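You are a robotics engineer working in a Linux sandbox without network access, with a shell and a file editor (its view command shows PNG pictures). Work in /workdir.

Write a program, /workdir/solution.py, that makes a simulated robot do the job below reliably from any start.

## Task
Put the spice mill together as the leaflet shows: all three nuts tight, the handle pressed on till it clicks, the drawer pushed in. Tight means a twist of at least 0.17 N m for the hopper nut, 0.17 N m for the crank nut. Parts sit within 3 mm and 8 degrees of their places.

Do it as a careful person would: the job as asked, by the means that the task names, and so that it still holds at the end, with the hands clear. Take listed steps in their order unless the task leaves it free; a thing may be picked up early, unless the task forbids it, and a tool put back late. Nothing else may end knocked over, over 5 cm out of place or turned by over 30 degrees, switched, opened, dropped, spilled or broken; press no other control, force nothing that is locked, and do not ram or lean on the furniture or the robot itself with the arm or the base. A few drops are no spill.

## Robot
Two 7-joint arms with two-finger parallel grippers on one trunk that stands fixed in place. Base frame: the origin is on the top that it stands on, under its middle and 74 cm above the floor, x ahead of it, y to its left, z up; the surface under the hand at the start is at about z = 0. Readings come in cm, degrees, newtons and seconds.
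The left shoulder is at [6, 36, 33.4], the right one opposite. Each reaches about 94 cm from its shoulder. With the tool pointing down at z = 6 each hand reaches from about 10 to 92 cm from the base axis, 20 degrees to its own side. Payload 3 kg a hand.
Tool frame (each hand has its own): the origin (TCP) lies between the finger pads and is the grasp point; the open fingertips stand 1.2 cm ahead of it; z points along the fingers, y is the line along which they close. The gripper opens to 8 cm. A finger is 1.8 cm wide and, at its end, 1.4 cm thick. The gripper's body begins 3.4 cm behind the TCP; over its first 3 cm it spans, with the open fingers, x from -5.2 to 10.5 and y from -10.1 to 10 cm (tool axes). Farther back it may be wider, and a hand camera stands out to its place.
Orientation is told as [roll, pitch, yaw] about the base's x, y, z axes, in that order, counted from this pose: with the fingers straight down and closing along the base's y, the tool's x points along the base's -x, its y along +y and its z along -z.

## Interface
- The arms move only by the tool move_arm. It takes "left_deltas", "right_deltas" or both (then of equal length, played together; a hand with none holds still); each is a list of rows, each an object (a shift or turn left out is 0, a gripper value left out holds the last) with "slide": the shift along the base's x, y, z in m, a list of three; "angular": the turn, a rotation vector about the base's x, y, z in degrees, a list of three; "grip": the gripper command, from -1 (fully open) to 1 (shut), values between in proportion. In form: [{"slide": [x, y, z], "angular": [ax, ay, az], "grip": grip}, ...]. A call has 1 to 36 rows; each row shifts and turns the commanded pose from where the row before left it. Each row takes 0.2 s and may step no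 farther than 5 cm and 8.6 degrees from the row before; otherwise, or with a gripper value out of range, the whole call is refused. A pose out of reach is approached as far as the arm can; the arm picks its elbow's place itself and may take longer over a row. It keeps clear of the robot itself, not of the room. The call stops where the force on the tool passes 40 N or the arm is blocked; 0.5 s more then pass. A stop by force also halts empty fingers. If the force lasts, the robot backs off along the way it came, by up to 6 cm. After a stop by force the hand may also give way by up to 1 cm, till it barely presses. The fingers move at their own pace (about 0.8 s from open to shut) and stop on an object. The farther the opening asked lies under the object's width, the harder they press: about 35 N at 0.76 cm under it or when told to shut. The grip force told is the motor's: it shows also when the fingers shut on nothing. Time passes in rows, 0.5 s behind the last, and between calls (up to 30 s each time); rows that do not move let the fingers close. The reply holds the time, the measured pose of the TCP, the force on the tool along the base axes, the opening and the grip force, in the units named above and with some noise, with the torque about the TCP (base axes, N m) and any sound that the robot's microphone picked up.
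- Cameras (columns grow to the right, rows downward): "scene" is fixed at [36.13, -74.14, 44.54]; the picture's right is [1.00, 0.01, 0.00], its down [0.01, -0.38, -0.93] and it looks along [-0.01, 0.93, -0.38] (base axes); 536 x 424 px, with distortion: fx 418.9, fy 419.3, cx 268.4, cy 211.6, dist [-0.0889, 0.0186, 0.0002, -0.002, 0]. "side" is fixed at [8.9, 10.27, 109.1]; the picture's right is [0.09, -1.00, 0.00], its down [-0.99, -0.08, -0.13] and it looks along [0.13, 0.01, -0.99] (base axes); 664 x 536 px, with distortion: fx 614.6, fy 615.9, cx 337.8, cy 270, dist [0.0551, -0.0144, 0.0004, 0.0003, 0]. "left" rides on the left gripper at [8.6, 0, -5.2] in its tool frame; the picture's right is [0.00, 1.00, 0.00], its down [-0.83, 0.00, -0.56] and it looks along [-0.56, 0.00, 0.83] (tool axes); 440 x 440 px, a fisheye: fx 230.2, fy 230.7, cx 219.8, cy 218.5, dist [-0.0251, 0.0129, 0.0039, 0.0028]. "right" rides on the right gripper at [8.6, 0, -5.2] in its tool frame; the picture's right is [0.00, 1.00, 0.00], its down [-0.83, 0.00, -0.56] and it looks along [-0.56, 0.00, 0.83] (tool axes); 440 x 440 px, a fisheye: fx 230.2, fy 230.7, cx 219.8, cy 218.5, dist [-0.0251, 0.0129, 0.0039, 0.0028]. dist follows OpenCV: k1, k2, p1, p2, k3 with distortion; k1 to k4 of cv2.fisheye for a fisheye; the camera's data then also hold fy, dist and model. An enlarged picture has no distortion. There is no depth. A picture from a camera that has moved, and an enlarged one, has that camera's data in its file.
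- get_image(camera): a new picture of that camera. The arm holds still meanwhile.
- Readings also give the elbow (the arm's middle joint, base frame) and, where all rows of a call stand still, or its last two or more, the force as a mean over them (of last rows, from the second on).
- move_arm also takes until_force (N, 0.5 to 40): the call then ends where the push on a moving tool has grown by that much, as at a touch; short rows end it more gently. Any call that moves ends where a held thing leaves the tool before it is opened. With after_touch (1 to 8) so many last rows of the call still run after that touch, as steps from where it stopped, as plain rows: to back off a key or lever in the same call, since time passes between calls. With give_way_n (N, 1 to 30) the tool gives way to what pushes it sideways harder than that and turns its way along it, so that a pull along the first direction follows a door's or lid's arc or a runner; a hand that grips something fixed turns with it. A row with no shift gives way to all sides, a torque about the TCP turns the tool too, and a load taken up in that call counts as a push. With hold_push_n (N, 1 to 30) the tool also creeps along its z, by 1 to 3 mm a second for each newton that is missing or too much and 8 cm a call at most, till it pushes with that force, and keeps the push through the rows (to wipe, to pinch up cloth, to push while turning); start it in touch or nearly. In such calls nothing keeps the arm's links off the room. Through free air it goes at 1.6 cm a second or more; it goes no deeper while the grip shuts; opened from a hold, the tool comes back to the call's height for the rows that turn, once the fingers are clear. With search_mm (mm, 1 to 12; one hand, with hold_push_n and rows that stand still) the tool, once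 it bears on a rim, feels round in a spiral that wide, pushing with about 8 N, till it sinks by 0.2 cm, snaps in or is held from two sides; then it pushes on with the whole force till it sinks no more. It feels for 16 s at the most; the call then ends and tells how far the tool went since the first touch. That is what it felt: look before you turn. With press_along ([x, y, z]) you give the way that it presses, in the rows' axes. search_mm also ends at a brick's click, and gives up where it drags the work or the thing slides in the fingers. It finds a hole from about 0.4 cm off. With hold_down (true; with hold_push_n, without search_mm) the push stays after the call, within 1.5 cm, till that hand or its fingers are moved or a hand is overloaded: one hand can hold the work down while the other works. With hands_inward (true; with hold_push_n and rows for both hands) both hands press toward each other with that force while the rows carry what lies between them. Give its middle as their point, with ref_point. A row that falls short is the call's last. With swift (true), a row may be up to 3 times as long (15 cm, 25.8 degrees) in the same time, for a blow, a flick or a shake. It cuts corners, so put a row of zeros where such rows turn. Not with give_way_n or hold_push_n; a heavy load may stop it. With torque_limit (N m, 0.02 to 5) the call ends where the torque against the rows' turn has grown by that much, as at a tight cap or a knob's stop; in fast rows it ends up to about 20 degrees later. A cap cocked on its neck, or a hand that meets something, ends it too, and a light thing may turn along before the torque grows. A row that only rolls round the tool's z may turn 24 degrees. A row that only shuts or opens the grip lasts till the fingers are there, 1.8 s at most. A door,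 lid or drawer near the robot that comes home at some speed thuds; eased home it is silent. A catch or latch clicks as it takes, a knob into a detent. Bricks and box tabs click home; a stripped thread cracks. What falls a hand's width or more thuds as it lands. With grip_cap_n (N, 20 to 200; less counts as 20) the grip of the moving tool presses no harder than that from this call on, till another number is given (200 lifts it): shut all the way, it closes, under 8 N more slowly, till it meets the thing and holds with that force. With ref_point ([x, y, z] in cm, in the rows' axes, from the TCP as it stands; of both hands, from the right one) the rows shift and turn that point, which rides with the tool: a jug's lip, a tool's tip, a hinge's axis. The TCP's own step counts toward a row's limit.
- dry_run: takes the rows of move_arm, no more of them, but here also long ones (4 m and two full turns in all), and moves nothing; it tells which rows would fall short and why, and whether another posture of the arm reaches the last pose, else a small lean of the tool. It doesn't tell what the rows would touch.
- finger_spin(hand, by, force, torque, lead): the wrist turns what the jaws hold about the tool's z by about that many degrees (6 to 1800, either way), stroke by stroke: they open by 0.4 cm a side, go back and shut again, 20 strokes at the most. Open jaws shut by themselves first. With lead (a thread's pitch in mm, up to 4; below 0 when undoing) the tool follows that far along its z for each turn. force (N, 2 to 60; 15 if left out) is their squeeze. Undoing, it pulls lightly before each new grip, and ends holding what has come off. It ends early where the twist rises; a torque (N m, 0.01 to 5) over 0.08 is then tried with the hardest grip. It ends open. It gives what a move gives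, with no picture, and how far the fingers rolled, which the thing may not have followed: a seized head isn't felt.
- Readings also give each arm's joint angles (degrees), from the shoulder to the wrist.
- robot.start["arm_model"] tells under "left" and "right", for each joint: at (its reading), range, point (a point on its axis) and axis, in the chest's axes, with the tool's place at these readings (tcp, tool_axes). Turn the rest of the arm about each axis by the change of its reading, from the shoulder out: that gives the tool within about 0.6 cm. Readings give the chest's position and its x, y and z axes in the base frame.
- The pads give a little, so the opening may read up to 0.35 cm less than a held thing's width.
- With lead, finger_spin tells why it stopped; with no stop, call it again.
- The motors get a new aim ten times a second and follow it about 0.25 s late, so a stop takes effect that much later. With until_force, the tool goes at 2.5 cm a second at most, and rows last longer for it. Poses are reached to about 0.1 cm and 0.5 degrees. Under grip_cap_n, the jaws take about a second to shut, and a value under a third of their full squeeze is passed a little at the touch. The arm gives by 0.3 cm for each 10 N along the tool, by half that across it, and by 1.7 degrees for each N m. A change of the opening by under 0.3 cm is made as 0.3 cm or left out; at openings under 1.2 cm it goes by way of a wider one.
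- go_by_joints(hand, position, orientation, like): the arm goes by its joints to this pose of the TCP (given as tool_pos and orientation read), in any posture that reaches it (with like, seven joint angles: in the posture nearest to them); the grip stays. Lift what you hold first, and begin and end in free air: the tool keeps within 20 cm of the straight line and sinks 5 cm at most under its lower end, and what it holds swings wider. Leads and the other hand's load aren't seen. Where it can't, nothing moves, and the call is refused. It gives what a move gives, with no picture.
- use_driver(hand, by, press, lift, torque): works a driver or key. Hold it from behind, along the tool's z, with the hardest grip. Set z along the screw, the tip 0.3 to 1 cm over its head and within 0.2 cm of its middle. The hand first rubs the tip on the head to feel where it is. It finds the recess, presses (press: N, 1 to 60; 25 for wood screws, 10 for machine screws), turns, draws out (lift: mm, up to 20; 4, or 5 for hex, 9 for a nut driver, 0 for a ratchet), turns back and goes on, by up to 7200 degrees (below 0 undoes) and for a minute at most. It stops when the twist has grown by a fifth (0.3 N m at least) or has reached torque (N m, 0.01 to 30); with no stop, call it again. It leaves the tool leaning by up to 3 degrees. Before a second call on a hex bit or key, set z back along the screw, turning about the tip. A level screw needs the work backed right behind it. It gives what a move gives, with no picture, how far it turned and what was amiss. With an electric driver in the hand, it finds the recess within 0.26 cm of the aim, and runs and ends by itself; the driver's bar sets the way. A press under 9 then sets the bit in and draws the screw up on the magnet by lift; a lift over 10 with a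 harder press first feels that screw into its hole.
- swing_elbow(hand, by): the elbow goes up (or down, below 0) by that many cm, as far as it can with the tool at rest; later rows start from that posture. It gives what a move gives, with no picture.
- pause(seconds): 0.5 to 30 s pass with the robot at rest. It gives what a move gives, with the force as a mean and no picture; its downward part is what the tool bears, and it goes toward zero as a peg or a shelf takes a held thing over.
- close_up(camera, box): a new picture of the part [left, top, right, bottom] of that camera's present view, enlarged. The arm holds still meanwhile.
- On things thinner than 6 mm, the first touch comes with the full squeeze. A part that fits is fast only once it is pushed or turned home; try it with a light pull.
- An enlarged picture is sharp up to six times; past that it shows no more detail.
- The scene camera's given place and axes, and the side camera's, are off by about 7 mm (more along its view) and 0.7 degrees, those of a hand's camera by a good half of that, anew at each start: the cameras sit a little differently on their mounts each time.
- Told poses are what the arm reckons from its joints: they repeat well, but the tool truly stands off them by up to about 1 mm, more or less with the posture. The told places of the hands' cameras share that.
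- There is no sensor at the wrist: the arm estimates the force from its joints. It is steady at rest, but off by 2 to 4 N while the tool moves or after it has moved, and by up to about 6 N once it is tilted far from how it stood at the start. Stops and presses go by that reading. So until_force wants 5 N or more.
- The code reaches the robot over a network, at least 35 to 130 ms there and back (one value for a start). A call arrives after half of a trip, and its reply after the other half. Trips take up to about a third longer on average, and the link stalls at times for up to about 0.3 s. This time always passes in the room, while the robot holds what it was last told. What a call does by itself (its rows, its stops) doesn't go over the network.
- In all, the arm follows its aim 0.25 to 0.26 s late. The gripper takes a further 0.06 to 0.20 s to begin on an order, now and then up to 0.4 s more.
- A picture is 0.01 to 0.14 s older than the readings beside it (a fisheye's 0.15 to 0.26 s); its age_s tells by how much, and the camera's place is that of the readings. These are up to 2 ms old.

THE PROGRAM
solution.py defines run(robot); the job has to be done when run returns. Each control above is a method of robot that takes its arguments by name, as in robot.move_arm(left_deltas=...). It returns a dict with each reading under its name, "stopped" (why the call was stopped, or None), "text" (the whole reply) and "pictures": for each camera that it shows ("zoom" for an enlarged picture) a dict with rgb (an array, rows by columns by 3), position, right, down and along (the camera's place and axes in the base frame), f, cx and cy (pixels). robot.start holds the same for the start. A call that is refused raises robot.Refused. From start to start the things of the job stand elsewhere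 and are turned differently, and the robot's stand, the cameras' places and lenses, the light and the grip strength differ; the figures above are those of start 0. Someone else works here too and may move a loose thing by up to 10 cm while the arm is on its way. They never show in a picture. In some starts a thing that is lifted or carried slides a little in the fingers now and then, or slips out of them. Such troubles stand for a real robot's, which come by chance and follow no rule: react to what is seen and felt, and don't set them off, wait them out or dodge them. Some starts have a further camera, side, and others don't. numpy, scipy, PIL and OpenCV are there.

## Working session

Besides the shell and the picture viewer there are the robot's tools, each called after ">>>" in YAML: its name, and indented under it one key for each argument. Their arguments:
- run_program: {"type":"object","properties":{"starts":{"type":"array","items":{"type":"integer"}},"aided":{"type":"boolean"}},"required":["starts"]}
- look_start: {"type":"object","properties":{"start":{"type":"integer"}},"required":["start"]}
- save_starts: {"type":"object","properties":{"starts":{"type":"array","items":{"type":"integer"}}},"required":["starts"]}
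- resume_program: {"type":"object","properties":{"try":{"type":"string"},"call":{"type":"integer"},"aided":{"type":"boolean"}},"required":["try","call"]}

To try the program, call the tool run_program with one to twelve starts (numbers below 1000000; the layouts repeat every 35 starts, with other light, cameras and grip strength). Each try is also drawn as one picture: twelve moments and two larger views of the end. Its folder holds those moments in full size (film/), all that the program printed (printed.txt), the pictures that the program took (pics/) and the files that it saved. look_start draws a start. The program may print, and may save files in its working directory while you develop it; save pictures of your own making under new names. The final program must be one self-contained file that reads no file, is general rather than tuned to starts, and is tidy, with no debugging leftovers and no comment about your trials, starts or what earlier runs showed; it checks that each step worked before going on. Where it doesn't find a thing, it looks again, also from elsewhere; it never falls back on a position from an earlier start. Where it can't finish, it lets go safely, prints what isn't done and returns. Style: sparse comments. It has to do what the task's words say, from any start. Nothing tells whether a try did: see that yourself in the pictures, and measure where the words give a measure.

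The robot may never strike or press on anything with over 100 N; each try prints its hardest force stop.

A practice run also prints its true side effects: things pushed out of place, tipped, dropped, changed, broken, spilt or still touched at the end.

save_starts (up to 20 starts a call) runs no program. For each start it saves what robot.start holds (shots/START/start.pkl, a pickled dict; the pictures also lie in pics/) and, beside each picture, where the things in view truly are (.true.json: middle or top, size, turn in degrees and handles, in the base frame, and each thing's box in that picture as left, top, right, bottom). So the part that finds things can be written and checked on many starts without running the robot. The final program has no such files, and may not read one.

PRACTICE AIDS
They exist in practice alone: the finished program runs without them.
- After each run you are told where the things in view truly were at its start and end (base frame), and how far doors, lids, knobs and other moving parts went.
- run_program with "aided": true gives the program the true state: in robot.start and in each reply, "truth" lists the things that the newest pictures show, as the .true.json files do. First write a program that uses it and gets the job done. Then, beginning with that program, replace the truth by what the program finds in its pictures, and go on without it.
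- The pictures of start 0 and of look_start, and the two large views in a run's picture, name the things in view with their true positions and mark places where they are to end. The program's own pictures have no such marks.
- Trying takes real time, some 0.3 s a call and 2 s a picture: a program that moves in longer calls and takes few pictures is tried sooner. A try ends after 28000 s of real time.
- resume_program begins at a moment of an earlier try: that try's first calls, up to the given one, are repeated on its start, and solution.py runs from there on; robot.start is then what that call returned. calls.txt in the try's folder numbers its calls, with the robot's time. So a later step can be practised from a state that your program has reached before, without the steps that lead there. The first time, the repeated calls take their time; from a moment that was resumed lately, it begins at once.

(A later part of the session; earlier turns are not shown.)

>>> run_program:
  starts: [6,18,33]
  aided: true

```text
start 6: the program ran to its end; ended at 160 s after 161 calls; force stops 0; side effects: none; picture: runs/008_start6/film.png
truly, at the start (base frame, cm): spice mill case middle [35.0, -3.4, 5.3], turned -90.0 degrees; burr spindle middle [38.1, 17.9, 6.2], turned -108.0 degrees; burr ring middle [41.9, 27.3, 1.2], turned -146.0 degrees; mill hopper middle [12.3, 14.4, 2.3], turned 140.0 degrees; spindle collar middle [17.2, -4.1, 0.6], turned -48.0 degrees; mill crank middle [20.2, -47.5, 1.2], turned 169.0 degrees; mill drawer middle [45.0, -23.7, 1.9], turned -15.0 degrees; hopper nut middle [22.9, -39.4, 0.7], turned -38.0 degrees; hopper nut middle [5.0, -21.3, 0.7], turned -102.0 degrees; crank nut middle [34.1, -33.7, 1.0], turned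 87.0 degrees; crank handle middle [18.1, -17.3, 1.3], turned 1.0 degrees; mill leaflet middle [64.0, -8.9, 13.3], turned -92.0 degrees; spindle holder middle [38.1, 17.9, 0.9], turned -108.0 degrees
truly, at the end (base frame, cm): spice mill case middle [35.0, -11.2, 5.3], turned -90.0 degrees; burr spindle middle [38.1, 17.9, 6.2], turned -108.0 degrees; burr ring middle [41.9, 27.3, 1.2], turned -146.0 degrees; mill hopper middle [12.3, 14.4, 2.3], turned 140.0 degrees; spindle collar middle [17.2, -4.1, 0.6], turned -48.0 degrees; mill crank middle [20.2, -47.5, 1.2], turned 169.0 degrees; mill drawer middle [45.1, -23.7, 1.9], turned -15.0 degrees; hopper nut middle [22.9, -39.4, 0.7], turned -38.0 degrees; hopper nut middle [5.0, -21.3, 0.7], turned -102.0 degrees; crank nut middle [34.1, -33.7, 1.0], turned 87.0 degrees; crank handle middle [18.1, -17.3, 1.3], turned 1.0 degrees; spindle holder middle [38.1, 17.9, 0.9], turned -108.0 degrees; mill leaflet middle [64.0, -8.9, 13.3], turned -92.0 degrees
-0.32, 0.1, -0.01] w8.0 g0.1 stop=None [] [ 45.3  -1.3  -2.3 140.1  -0.4  41.2  43.2]
[104s #109] right t pos[34.98, 2.58, 21.02] o[0.4, 0.0, 0.1] F[-1.9, 1.4, 0.6] M[-0.16, -0.33, 0.09] w8.0 g0.1 stop=None [] [ 49.8  -0.7   3.2 139.5   0.4  41.   52.6]
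[106s #113] right t pos[31.01, -3.39, 20.97] o[-0.1, 0.3, -0.5] F[-0.2, 0.9, 0.3] M[-0.26, 0.06, -0.03] w8.0 g0.0 stop=None [] [ 49.2 -11.9   3.3 152.3   1.4  39.9  51.9]
[109s #117] right t pos[34.99, -9.37, 20.98] o[0.0, -0.2, 0.1] F[-1.5, 1.6, 0.3] M[-0.3, -0.08, -0.1] w8.0 g0.0 stop=None [] [ 44.3 -15.1  -1.8 155.6  -1.   39.3  43.3]
[112s #121] right t pos[34.94, -3.41, 31.0] o[0.0, -0.2, 0.1] F[-1.3, 0.7, 0.8] M[-0.08, -0.12, -0.17] w8.0 g0.1 stop=None [] [ 48.7 -17.8  -0.3 141.3  -0.3  56.4  48.6]
[115s #125] right t pos[35.05, -3.39, 16.01] o[-0.1, 0.3, 0.1] F[-0.3, 0.6, -1.0] M[-0.13, -0.07, -0.03] w8.0 g0.0 stop=None [] [ 47.5  -0.8   0.8 149.2   0.2  31.9  48. ]
[117s #127] corr [ 0.06  0.04 -0.09]
[118s #128] corr [0.02 0.03 0.07]
[119s #129] corr [ 0.05  0.06 -0.05]
[120s #130] corr [0.03 0.03 0.09]
[121s #131] still [0.03 0.03 0.07]
[122s #132] still [0.03 0.03 0.07]
[122s #133] still [0.03 0.03 0.07]
[123s #134] still [0.03 0.03 0.07]
[124s #135] creep [0.03 0.03 0.07]
[125s #136] creep [0.03 0.03 0.07]
[126s #137] creep [0.03 0.03 0.07]
[127s #138] creep [0.14 0.06 0.03]
[128s #139] creep [0.13 0.07 0.04]
[128s #140] creep [0.13 0.06 0.04]
[129s #141] pos[35.13, -3.34, 21.04] o[0.1, 0.0, 0.1] F[-0.7, 1.8, 0.0] M[-0.26, -0.12, 0.04] w8.0 g0.1 stop=None []
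[131s #143] pos[35.12, -3.33, 21.01] o[-0.4, -0.1, -0.3] F[0.0, 1.9, -0.8] M[-0.27, -0.06, 0.08] w2.52 g0.0 stop=None []
[132s #145] pos[35.12, -3.33, 21.01] o[-0.4, -0.1, -0.3] F[0.0, 1.7, -1.0] M[-0.25, -0.07, 0.07] w0.0 g30.9 stop=None []
[148s #154] pos[35.04, 8.61, 6.5] o[0.1, 0.3, -90.1] F[-1.0, 2.3, 0.0] M[-0.37, -0.18, -0.08] w0.0 g33.4 stop=None []
[150s #155] pos[34.94, 6.63, 6.54] o[-0.1, -0.1, -90.0] F[-0.6, 2.5, 0.3] M[-0.33, 0.05, -0.02] w0.0 g33.8 stop=None []
[151s #156] pos[34.88, 5.12, 6.68] o[0.1, -0.3, -89.7] F[-1.5, 15.3, 1.9] M[-0.31, 0.17, -0.11] w0.0 g34.0 stop=None []
[153s #157] pos[35.04, 2.59, 6.64] o[0.1, 0.0, -89.8] F[-2.6, 18.8, 8.3] M[-0.43, 0.07, -0.02] w0.0 g34.3 stop=None []
[155s #158] pos[35.08, 0.6, 6.52] o[-0.2, -0.2, -90.0] F[-1.2, 15.2, 7.1] M[-0.5, -0.08, 0.07] w0.0 g34.1 stop=None []
[156s #159] pos[34.98, -1.44, 6.5] o[0.0, 0.2, -90.3] F[1.2, 15.2, 5.8] M[-0.54, 0.26, 0.04] w0.0 g34.3 stop=None []

start 18: the program ran to its end; ended at 155 s after 160 calls; force stops 0; side effects: none; picture: runs/008_start18/film.png
truly, at the start (base frame, cm): spice mill case middle [39.4, -2.6, 5.3], turned -96.0 degrees; burr spindle middle [36.2, 16.2, 6.2], turned -88.0 degrees; burr ring middle [47.6, 14.1, 1.2], turned 113.0 degrees; mill hopper middle [19.0, 20.9, 2.3], turned 60.0 degrees; spindle collar middle [44.1, 26.8, 0.6], turned 174.0 degrees; mill crank middle [28.8, -35.9, 1.2], turned 15.0 degrees; mill drawer middle [43.9, -23.3, 1.9], turned 21.0 degrees; hopper nut middle [32.8, -19.4, 0.7], turned 101.0 degrees; hopper nut middle [22.7, -27.3, 0.7], turned 83.0 degrees; crank nut middle [18.0, -42.0, 1.0], turned 37.0 degrees; crank handle middle [24.0, -21.3, 1.3], turned 124.0 degrees; mill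 leaflet middle [63.5, 0.1, 13.3], turned -93.0 degrees; spindle holder middle [36.2, 16.2, 0.9], turned -88.0 degrees
truly, at the end (base frame, cm): spice mill case middle [38.6, -10.4, 5.3], turned -96.0 degrees; burr spindle middle [36.2, 16.2, 6.2], turned -88.0 degrees; burr ring middle [47.6, 14.1, 1.2], turned 113.0 degrees; mill hopper middle [19.0, 20.9, 2.3], turned 60.0 degrees; spindle collar middle [44.1, 26.8, 0.6], turned 174.0 degrees; mill crank middle [28.8, -35.9, 1.2], turned 15.0 degrees; mill drawer middle [44.2, -26.9, 1.9], turned 16.0 degrees; hopper nut middle [32.6, -20.5, 0.7], turned 99.0 degrees; hopper nut middle [22.7, -27.3, 0.7], turned 83.0 degrees; crank nut middle [18.0, -42.0, 1.0], turned 37.0 degrees; crank handle middle [24.0, -21.3, 1.3], turned 124.0 degrees; spindle holder middle [36.2, 16.2, 0.9], turned -88.0 degrees; mill leaflet middle [63.5, 0.1, 13.3], turned -93.0 degrees
 stop=None [] [  9.1   5.3  31.2 132.6  -3.9  43.   43.1]
[102s #109] right t pos[39.35, 3.43, 21.04] o[-0.2, 0.0, -0.1] F[0.9, -0.7, 1.2] M[0.28, -0.03, -0.15] w8.0 g0.1 stop=None [] [ 14.8   5.5  35.  132.5  -4.8  43.2  53.3]
[105s #113] right t pos[35.41, -2.66, 21.03] o[0.0, -0.1, 0.0] F[2.7, -1.0, 1.8] M[0.06, 0.25, -0.12] w8.0 g0.0 stop=None [] [  9.6  -8.4  39.6 146.3   8.1  40.5  42.6]
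[108s #117] right t pos[39.41, -8.54, 21.01] o[0.0, -0.1, 0.0] F[-0.6, -0.4, 0.9] M[0.02, -0.12, -0.13] w8.0 g0.0 stop=None [] [  6.5 -10.1  33.6 148.5   8.5  40.2  33.2]
[110s #121] right t pos[39.38, -2.64, 31.02] o[0.0, -0.1, 0.0] F[-0.2, -1.1, 1.6] M[0.27, 0.0, -0.17] w8.0 g0.1 stop=None [] [  8.8 -14.   34.8 134.8   9.4  57.1  37.7]
[114s #125] right t pos[39.37, -2.59, 16.01] o[0.0, -0.1, 0.0] F[0.2, -0.6, 1.8] M[0.07, -0.16, -0.02] w8.0 g0.0 stop=None [] [  7.8   5.1  36.7 142.7  -5.7  33.3  49.2]
[116s #127] corr [ 0.14 -0.01 -0.06]
[117s #128] corr [0.07 0.06 0.05]
[117s #129] corr [-0.01  0.02  0.03]
[118s #130] corr [-0.01  0.04 -0.07]
[119s #131] still [-0.02  0.03 -0.07]
[120s #132] still [-0.02  0.03 -0.07]
[121s #133] still [-0.02  0.03 -0.07]
[122s #134] still [-0.02  0.03 -0.07]
[122s #135] creep [ 0.06  0.08 -0.05]
[123s #136] creep [ 0.03  0.08 -0.03]
[124s #137] creep [ 0.04  0.08 -0.03]
[125s #138] creep [ 0.03  0.08 -0.04]
[126s #139] creep [ 0.13  0.13 -0.07]
[126s #140] creep [ 0.12  0.13 -0.07]
[127s #141] pos[39.52, -2.47, 20.93] o[-0.1, 0.2, 0.0] F[-0.1, -1.1, 1.2] M[0.17, -0.09, -0.01] w8.0 g0.0 stop=None []
[129s #143] pos[39.52, -2.47, 20.93] o[-0.1, 0.2, 0.0] F[-0.1, -0.8, 1.1] M[0.14, -0.09, -0.01] w2.5 g0.0 stop=None []
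[130s #145] pos[39.52, -2.47, 20.92] o[-0.1, 0.2, 0.0] F[0.1, -0.8, 1.2] M[0.13, -0.1, -0.02] w0.0 g27.0 stop=None []
[144s #153] pos[40.71, 9.27, 6.53] o[0.0, 0.3, -96.0] F[0.6, 0.2, 0.8] M[0.1, 0.0, -0.08] w0.0 g26.8 stop=None []
[146s #154] pos[40.44, 7.39, 6.51] o[0.0, -0.2, -96.0] F[0.2, 0.7, 1.3] M[-0.09, -0.1, -0.09] w0.0 g27.3 stop=None []
[147s #155] pos[40.23, 5.74, 6.67] o[0.0, -0.2, -95.8] F[1.2, 13.0, 0.2] M[-0.35, 0.02, -0.16] w0.0 g26.9 stop=None []
[149s #156] pos[40.0, 3.55, 6.58] o[0.0, -0.2, -95.8] F[-0.6, 14.2, 3.7] M[-0.28, -0.06, -0.08] w0.0 g27.1 stop=None []
[150s #157] pos[39.82, 1.43, 6.58] o[-0.2, 0.1, -96.1] F[-0.4, 17.1, 4.6] M[-0.53, -0.24, -0.12] w0.0 g27.4 stop=None []
[152s #158] pos[39.66, -0.71, 6.48] o[0.2, -0.1, -96.2] F[1.4, 10.8, 6.3] M[-0.57, 0.03, -0.04] w0.0 g27.0 stop=None []

start 33: the program ran to its end; ended at 157 s after 162 calls; force stops 0; side effects: none; picture: runs/008_start33/film.png
truly, at the start (base frame, cm): spice mill case middle [38.1, -2.7, 5.3], turned -85.0 degrees; burr spindle middle [39.2, 17.8, 6.2], turned -100.0 degrees; burr ring middle [38.2, 30.7, 1.2], turned -134.0 degrees; mill hopper middle [20.1, 15.9, 2.3], turned 105.0 degrees; spindle collar middle [50.2, 20.2, 0.6], turned 70.0 degrees; mill crank middle [41.6, -41.1, 1.2], turned 143.0 degrees; mill drawer middle [32.6, -25.2, 1.9], turned 176.0 degrees; hopper nut middle [23.6, -22.1, 0.7], turned 75.0 degrees; hopper nut middle [24.4, -34.9, 0.7], turned -38.0 degrees; crank nut middle [44.1, -23.5, 1.0], turned 55.0 degrees; crank handle middle [19.3, -15.9, 1.3], turned -107.0 degrees; mill leaflet middle [60.5, -4.3, 13.3], turned -92.0 degrees; spindle holder middle [39.2, 17.8, 0.9], turned -100.0 degrees
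truly, at the end (base frame, cm): spice mill case middle [38.9, -10.5, 5.3], turned -85.0 degrees; burr spindle middle [39.2, 17.8, 6.2], turned -100.0 degrees; burr ring middle [38.2, 30.7, 1.2], turned -134.0 degrees; mill hopper middle [20.1, 15.9, 2.3], turned 105.0 degrees; spindle collar middle [50.2, 20.2, 0.6], turned 70.0 degrees; mill crank middle [41.6, -41.1, 1.2], turned 143.0 degrees; mill drawer middle [32.6, -25.2, 1.9], turned 176.0 degrees; hopper nut middle [23.6, -22.1, 0.7], turned 75.0 degrees; hopper nut middle [24.4, -34.9, 0.7], turned -38.0 degrees; crank nut middle [44.1, -23.5, 1.0], turned 55.0 degrees; crank handle middle [19.3, -15.9, 1.3], turned -107.0 degrees; spindle holder middle [39.2, 17.8, 0.9], turned -100.0 degrees; mill leaflet middle [60.5, -4.3, 13.3], turned -92.0 degrees
 -0.07] w8.0 g0.0 stop=None [] [ 76.1   3.7 -34.9 134.6   3.   42.5  39.1]
[103s #110] right t pos[38.06, 3.31, 21.06] o[-0.1, 0.0, -0.1] F[1.1, 0.3, 1.7] M[0.02, 0.18, -0.1] w8.0 g0.0 stop=None [] [ 80.3   3.6 -29.6 134.4   2.6  42.6  49. ]
[105s #114] right t pos[34.09, -2.66, 20.95] o[-0.1, 0.0, -0.1] F[0.4, 0.7, 2.0] M[-0.01, 0.16, -0.06] w8.0 g0.1 stop=None [] [ 78.2  -8.9 -28.8 147.9  -6.7  40.2  54.9]
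[108s #118] right t pos[38.12, -8.73, 21.0] o[0.0, 0.1, 0.0] F[-1.3, 1.7, 1.6] M[-0.11, -0.16, 0.11] w8.0 g0.0 stop=None [] [ 76.  -12.7 -36.7 150.4 -11.5  40.4  48.8]
[111s #122] right t pos[38.09, -2.69, 31.02] o[0.1, 0.0, 0.0] F[0.1, 0.7, 2.3] M[-0.01, 0.16, 0.03] w8.0 g0.0 stop=None [] [ 77.1 -15.1 -29.9 136.5  -8.8  57.   52.9]
[114s #126] right t pos[38.16, -2.7, 16.03] o[0.1, 0.1, 0.0] F[-0.1, -1.0, 3.2] M[0.21, -0.01, 0.03] w8.0 g0.0 stop=None [] [ 78.7   3.3 -32.4 144.4   3.4  32.8  43.5]
[116s #128] corr [ 0.    0.1  -0.01]
[117s #129] corr [-0.03  0.09 -0.02]
[118s #130] corr [ 0.08 -0.04 -0.01]
[118s #131] corr [ 0.09  0.07 -0.02]
[119s #132] still [ 0.09  0.06 -0.02]
[120s #133] still [ 0.09  0.06 -0.02]
[121s #134] still [ 0.09  0.06 -0.02]
[122s #135] still [ 0.09  0.06 -0.02]
[122s #136] creep [ 0.09  0.06 -0.02]
[123s #137] creep [ 0.09  0.06 -0.02]
[124s #138] creep [ 0.09  0.06 -0.02]
[125s #139] creep [ 0.09  0.06 -0.02]
[126s #140] creep [ 0.09  0.06 -0.02]
[126s #141] creep [ 0.09  0.06 -0.02]
[127s #142] pos[38.19, -2.64, 20.98] o[0.1, 0.1, 0.0] F[-0.2, 1.2, 1.4] M[-0.1, -0.06, 0.04] w8.0 g0.0 stop=None []
[129s #144] pos[38.28, -2.63, 21.05] o[-0.4, 0.1, 0.0] F[0.0, 1.2, 1.2] M[-0.09, 0.03, 0.07] w2.52 g0.1 stop=None []
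[130s #146] pos[38.28, -2.63, 21.05] o[-0.4, 0.1, 0.0] F[-0.1, 1.1, 1.3] M[-0.07, 0.03, 0.07] w0.0 g16.0 stop=None []
[146s #155] pos[37.07, 9.31, 6.46] o[0.0, 0.0, -85.1] F[0.2, 2.1, 1.6] M[0.07, 0.16, -0.08] w0.0 g16.2 stop=None []
[148s #156] pos[37.26, 7.24, 6.55] o[0.0, 0.0, -85.1] F[-0.7, 0.8, 1.6] M[0.07, 0.0, -0.12] w0.0 g16.0 stop=None []
[149s #157] pos[37.22, 5.75, 6.64] o[0.0, 0.0, -84.6] F[-2.9, 13.5, 3.9] M[-0.29, -0.08, -0.06] w0.0 g15.9 stop=None []
[151s #158] pos[37.61, 3.29, 6.62] o[0.0, -0.1, -84.9] F[-0.7, 14.4, 2.8] M[-0.33, 0.3, -0.1] w0.0 g15.8 stop=None []
[152s #159] pos[37.71, 1.39, 6.56] o[0.0, -0.2, -84.9] F[-0.9, 16.5, 6.1] M[-0.42, 0.23, -0.06] w0.0 g16.2 stop=None []
[154s #160] pos[37.98, -0.83, 6.58] o[0.2, 0.0, -85.1] F[1.9, 16.2, 1.0] M[-0.36, 0.3, 0.0] w0.0 g15.6 stop=None []
```

```bash
cd /workdir; ls; wc -l src/*.py tools/*.py
```

```text
dims.pkl
pics
runs
shots
solution.py
src
start0
tools
truth_all.json
v
   88 src/a_geom.py
  229 src/b_arm.py
  274 src/c_eye.py
  134 src/d_parts.py
  125 src/e_robot.py
   56 tools/base.py
   10 tools/build.py
   39 tools/dbg.py
  101 tools/dims.py
   31 tools/kin.py
   12 tools/m.py
   26 tools/map.py
   10 tools/mont.py
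   19 tools/ov_arm.py
   44 tools/x_cal.py
   45 tools/x_explore.py
 1243 total
```

```bash
cd /workdir; cat src/a_geom.py src/b_arm.py
```

```text
"""Assembles the spice mill with two arms. Lengths are in cm, angles in degrees."""
import copy
import itertools

import cv2
import numpy as np
from scipy.spatial.transform import Rotation

X, Y, Z = np.eye(3)
DOWN = np.diag([-1.0, 1.0, -1.0, 1.0])
HANDS = ('left', 'right')


class Failed(Exception):
    """A step did not work out."""


# ---------------------------------------------------------------- geometry

def norm(v):
    return np.linalg.norm(v, axis=-1)


def unit(v):
    return v / (norm(v)[..., None] + 1e-12)


def wrap(angle, period=360):
    return (angle + period / 2) % period - period / 2


def about(axis, angle):
    """Rotation matrices about the coordinate axis 0, 1 or 2."""
    a = np.radians(angle)
    j, k = (axis + 1) % 3, (axis + 2) % 3
    R = np.zeros(np.shape(a) + (3, 3))
    R[..., axis, axis] = 1
    R[..., j, j] = R[..., k, k] = np.cos(a)
    R[..., k, j] = np.sin(a)
    R[..., j, k] = -np.sin(a)
    return R


def frame(p, R):
    T = np.eye(4)
    T[:3, :3], T[:3, 3] = R, p
    return T


def at(x=0.0, y=0.0, z=0.0, yaw=0.0, pitch=0.0, roll=0.0):
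    return frame((x, y, z), about(2, yaw) @ about(1, pitch) @ about(0, roll))


def inv(T):
    return frame(-T[:3, 3] @ T[:3, :3], T[:3, :3].T)


def apply(T, points):
    return np.asarray(points, float) @ T[:3, :3].T + T[:3, 3]


def shifted(T, by):
    return frame(T[:3, 3] + by, T[:3, :3])


def turn(vector):
    return Rotation.from_rotvec(vector, degrees=True).as_matrix()


def turn_between(A, B):
    return Rotation.from_matrix(B[:3, :3] @ A[:3, :3].T).as_rotvec(degrees=True)


def angle_between(a, b):
    return np.degrees(np.arctan2(norm(np.cross(a, b)), np.dot(a, b)))


def heading(v):
    return np.degrees(np.arctan2(v[1], v[0]))


def yaw_of(T):
    return heading(T[:3, 0])


def blend(A, B, s):
    return frame(A[:3, 3] + s * (B[:3, 3] - A[:3, 3]), turn(s * turn_between(A, B)) @ A[:3, :3])


# ---------------------------------------------------------------- arm model

LINKS = np.array([[0, 0, 0], [0, 0, 0], [0, 0, 0], [8.25, 0, 31.6], [-8.25, 0, 38.4], [0, 0, 0], [-8.8, 0, 20.7]])


def bead(a, b, radius, count):
    return [(*p, radius) for p in np.linspace(a, b, count)]


# Spheres (x, y, z, radius) in the frame of each joint; the last frame is the tool's.
LINK_SPHERES = {
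    0: bead((0, -6, 0), (0, 6, 0), 6.8, 3),
    2: bead((0, 0, 9), (0, 0, 22), 6.5, 3),
    3: bead((0, -5.5, 0), (0, 5.5, 0), 6.8, 3) + bead((-8.25, 0, 8), (-8.25, 0, 16), 6.5, 2),
    4: bead((0, 0, -16), (0, 0, -8), 7.0, 2) + bead((0, -6, 0), (0, 6, 0), 5.4, 4),
    6: bead((0, 0, -24.5), (0, 0, -14), 5.0, 3) + bead((0, -6, -12.5), (0, 6, -12.5), 3.6, 2)
    + bead((0, -7.3, -8.2), (0, 7.3, -8.2), 3.4, 6) + bead((0, -8.4, -5.3), (0, 8.4, -5.3), 2.3, 11)
    + [(-3.6, 0, -7.6, 2.4), (5.5, 0, -8.2, 1.6), (9.2, 0, -6.2, 2.0)],
}
OWNER = np.concatenate([[link] * len(spheres) for link, spheres in LINK_SPHERES.items()])
LINK_RADII = np.concatenate([np.array(spheres)[:, 3] for spheres in LINK_SPHERES.values()])


def finger_spheres(width):
    shape = [(-0.4, 0.7, 0.6, 0.7), (0.4, 0.7, 0.6, 0.7), (0, 0.9, -0.6, 1.0), (0, 1.5, -2.2, 1.3)]
    return np.array([(x, side * (width / 2 + y), z, r) for side in (-1, 1) for x, y, z, r in shape])


class Kinematics:
    def __init__(self, model, chest):
        self.shoulder = chest + model['point'][0]
        self.range = np.array(model['range'], float)
        self.sign = np.where(np.arange(7) % 2, 1.0, np.sign(model['axis'][0][2]))

    def frames(self, q):
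        b = np.asarray(q, float) * self.sign
        p, R, out = self.shoulder + np.zeros(b.shape[:-1] + (3,)), np.eye(3), []
        for i in range(7):
            p = p + R @ LINKS[i]
            R = R @ about(2 - i % 2, b[..., i])
            out.append((p, R))
        return out

    def tool(self, q):
        return frame(*self.frames(q)[-1])

    def slack(self, q):
        return np.minimum(q - self.range[:, 0], self.range[:, 1] - q)

    def postures(self, T, step=3.0):
        """All joint angles that put the tool at T, sampled along the last joint."""
        last = np.arange(*self.range[6], step) * self.sign[6]
        b7 = np.tile(last, 4)
        wrist_side, shoulder_side = np.repeat([[1, 1, -1, -1], [1, -1, 1, -1]], len(last), axis=1)
        R6 = T[:3, :3] @ about(2, -b7)
        wrist = T[:3, 3] - self.shoulder - R6 @ LINKS[6]
        upper, fore = norm(LINKS[3]), norm(LINKS[4])
        with np.errstate(invalid='ignore'):
            b4 = np.degrees(np.arccos((norm(wrist) ** 2 - upper ** 2 - fore ** 2) / (2 * upper * fore)))
            b4 += angle_between(LINKS[3], LINKS[4])
            v4 = about(1, -b4) @ LINKS[3] + LINKS[4]
            v6 = np.einsum('nji,nj->ni', R6, wrist)
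            sin5 = -v6[:, 1] / v4[:, 0]
            cos5 = wrist_side * np.sqrt(1 - sin5 ** 2)
        b5 = np.degrees(np.arctan2(sin5, cos5))
        b6 = np.degrees(np.arctan2(v4[:, 0] * cos5, v4[:, 2]) - np.arctan2(v6[:, 0], v6[:, 2]))
        b6 = wrap(b6 - 70) + 70
        R3 = R6 @ about(1, -b6) @ about(2, -b5) @ about(1, -b4) * shoulder_side[:, None, None]
        b1 = np.degrees(np.arctan2(R3[:, 1, 2], R3[:, 0, 2]))
        b2 = shoulder_side * np.degrees(np.arccos(np.clip(R3[:, 2, 2] * shoulder_side, -1, 1)))
        b3 = np.degrees(np.arctan2(R3[:, 2, 1], -R3[:, 2, 0]))
        q = np.c_[b1, b2, b3, b4, b5, b6, b7] * self.sign
        return q[(self.slack(q) > 2).all(1) & (b6 < 150)]

    def awkwardness(self, q):
        near_limit = np.maximum(0, 1 - self.slack(q) / [20, 20, 20, 10, 20, 15, 20]) ** 2
        stretched = np.maximum(0, 65 - q[..., 3]) / 25
        return (q[..., 2] / 70) ** 2 + (q[..., 4] / 110) ** 2 + 2 * near_limit.sum(-1) + stretched ** 2

    def spheres(self, q, extra):
        """Centres and radii that cover the arm, with extra spheres riding on the tool."""
        frames = self.frames(np.atleast_2d(q))
        centres = []
        for link, spheres in (*LINK_SPHERES.items(), (6, extra)):
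            p, R = frames[link]
            centres.append(p[:, None] + np.asarray(spheres)[:, :3] @ R.transpose(0, 2, 1))
        return np.concatenate(centres, 1), np.r_[LINK_RADII, extra[:, 3]]


def block(T, half, rounding=0.0):
    """A box about T with rounded upright edges; a cylinder where the rounding is its half width."""
    return T, np.array(half, float), rounding


def block_distance(blk, points):
    T, half, rounding = blk
    d = np.abs((points - T[:3, 3]) @ T[:3, :3]) - half
    dx, dy = d[..., 0] + rounding, d[..., 1] + rounding
    flat = np.hypot(np.maximum(dx, 0), np.maximum(dy, 0)) + np.minimum(np.maximum(dx, dy), 0) - rounding
    return np.hypot(np.maximum(flat, 0), np.maximum(d[..., 2], 0)) + np.minimum(np.maximum(flat, d[..., 2]), 0)


def stand_blocks(shoulders):
    blocks = [block(at(z=5), (5.8, 5.8, 5), 5.8), block(at(-2.5, 0, 11.3), (11, 3.2, 2.2)),
              block(at(-12.8, 0, 48, pitch=-19.5), (2.5, 2.5, 40), 2.5)]
    for x, y, _ in shoulders:
        blocks += [block(at(x, y, 14), (6.3, 6.3, 14), 6.3), block(at(x - 3.5, y, 5), (10.5, 7.5, 5), 5),
                   block(at(x - 4, y, 0.8), (11.5, 9.6, 0.8), 4)]
    return blocks


class Room:
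    """What one arm has to keep clear of, and the search for postures and paths in it."""

    def __init__(self, arm, extra, blocks, stand, other):
        self.arm, self.extra, self.blocks, self.stand, self.other = arm, extra, blocks, stand, other

    def clearance(self, q):
        c, r = self.arm.spheres(q, self.extra)
        owner = np.r_[OWNER, [7] * len(self.extra)]
        gap = np.where(owner < 7, c[..., 2] - r, 9.0)
        for blk in self.blocks:
            gap = np.minimum(gap, block_distance(blk, c) - r)
        gap -= np.where(owner < 6, 1.5, 0.0)
        far, near = owner >= 3, owner <= 2
        for blk in self.stand:
            gap[:, far] = np.minimum(gap[:, far], block_distance(blk, c[:, far]) - r[far] - 0.3)
        wrist = (owner >= 4) & (np.arange(len(r)) > np.argmax(owner == 4) + 1)
        own = norm(c[:, wrist, None] - c[:, None, near]) - r[wrist, None] - r[near]
        oc, orad = self.other
        square = (c ** 2).sum(-1)[..., None] + (oc ** 2).sum(-1) - 2 * c @ oc.T
        other = np.sqrt(np.maximum(square, 0)) - r[:, None] - orad - 1.0
        return np.minimum(gap.min(1), np.minimum(own.min((1, 2)), other.min((1, 2))))

    def follow(self, poses, start=None, roomy=1.5):
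        """Best continuous postures through these tool poses as (cost, postures), or None."""
        steps = [poses[0]]
        for A, B in zip(poses, poses[1:]):
            count = int(max(norm(B[:3, 3] - A[:3, 3]) / 3, norm(turn_between(A, B)) / 15)) + 1
            steps += [blend(A, B, (i + 1) / count) for i in range(count)]
        chain = self.arm.postures(steps[0], 6.0) if start is None else np.array([start])
        chain = chain[np.argsort(self.arm.awkwardness(chain))[:40], None]
        for T in steps[1:]:
            options = self.arm.postures(T)
            if not len(options) or not len(chain):
                return None
            jump = norm(chain[:, -1, None] - options)
            chain = np.concatenate([chain, options[jump.argmin(1), None]], 1)[jump.min(1) < 32]
        if not len(chain):
            return None
        cost = self.arm.awkwardness(chain).max(1)
        order = np.argsort(cost)
        for pick in (order[:3], order[3::2]):
            if len(pick):
                gap = self.clearance(chain[pick].reshape(-1, 7)).reshape(len(pick), -1).min(1)
                total = np.where(gap > 0, cost[pick] + 2 * np.maximum(0, 1 - gap / roomy) ** 2, np.inf)
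                if np.isfinite(total.min()):
                    return total.min(), chain[pick[total.argmin()]]
        return None

    def path(self, start, goal, margin=2.0):
        """Joint waypoints from start to goal."""
        ends = np.minimum(self.clearance(np.array([start, goal])) - 0.15, margin)

        def free(a, b):
            q = np.linspace(a, b, int(np.abs(b - a) @ [1, 1, 0.8, 0.8, 0.4, 0.4, 0.2] / 2) + 2)
            need = np.minimum(ends[0] + 0.04 * norm(q - start), ends[1] + 0.04 * norm(q - goal))
            need = np.minimum(need, margin)
            return all((self.clearance(q[s]) >= need[s]).all() for s in (slice(None, None, 7), slice(None)))

        if free(start, goal):
            return [goal]
        raised = [self.raised(q) for q in (start, goal)]
        for a, b in sorted(itertools.product(*raised), key=lambda ab: norm(ab[0] - start) + norm(ab[1] - goal)):
            if free(start, a) and free(b, goal) and free(a, b):
                return self.shortened([start, a, b, goal], free)
        return self.shortened(self.grow(start, goal, raised, free), free)

    def raised(self, q):
        T, out = self.arm.tool(q), [q]
        outward = unit((T[:3, 3] - self.arm.shoulder) * (1, 1, 0))
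        for by in (6 * Z, 14 * Z, 24 * Z, 8 * Z + 10 * outward):
            options = self.arm.postures(shifted(T, by))
            if len(options):
                out.append(options[norm(options - q).argmin()])
        return out

    def grow(self, start, goal, raised, free):
        """Two random trees that grow toward each other."""
        rng = np.random.default_rng(0)
        trees = [[(root, None)] + [(q, 0) for q in more[1:] if free(root, q)]
                 for root, more in zip((start, goal), raised)]

        def extend(tree, aim, steps):
            index = norm(np.array([q for q, _ in tree]) - aim).argmin()
            for _ in range(steps):
                q = tree[index][0]
                new = q + (aim - q) * min(1, 30 / (norm(aim - q) + 1e-9))
                if not free(q, new):
                    break
                tree.append((new, index))
                index = len(tree) - 1
                if norm(new - aim) < 1e-6:
                    break
            return index

        def branch(tree, index):
            return [] if index is None else [tree[index][0]] + branch(tree, tree[index][1])

        for i in range(700):
            aim = start + rng.uniform() * (goal - start) + rng.normal(0, 20 + i / 10, 7)
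            aim = np.clip(aim, self.arm.range[:, 0] + 6, np.minimum(self.arm.range[:, 1] - 6, 168))
            aim[5] = min(aim[5], 130)
            a, b = i % 2, 1 - i % 2
            tips = {a: extend(trees[a], aim, 2)}
            tips[b] = extend(trees[b], trees[a][tips[a]][0], 20)
            if norm(trees[0][tips[0]][0] - trees[1][tips[1]][0]) < 1e-6:
                return branch(trees[0], tips[0])[::-1] + branch(trees[1], tips[1])[1:]
        raise Failed('no free path')

    @staticmethod
    def shortened(points, free):
        out, i = [], 0
        while i < len(points) - 1:
            i = next(j for j in range(len(points) - 1, i, -1) if j == i + 1 or free(points[i], points[j]))
            out.append(points[i])
        return out
```

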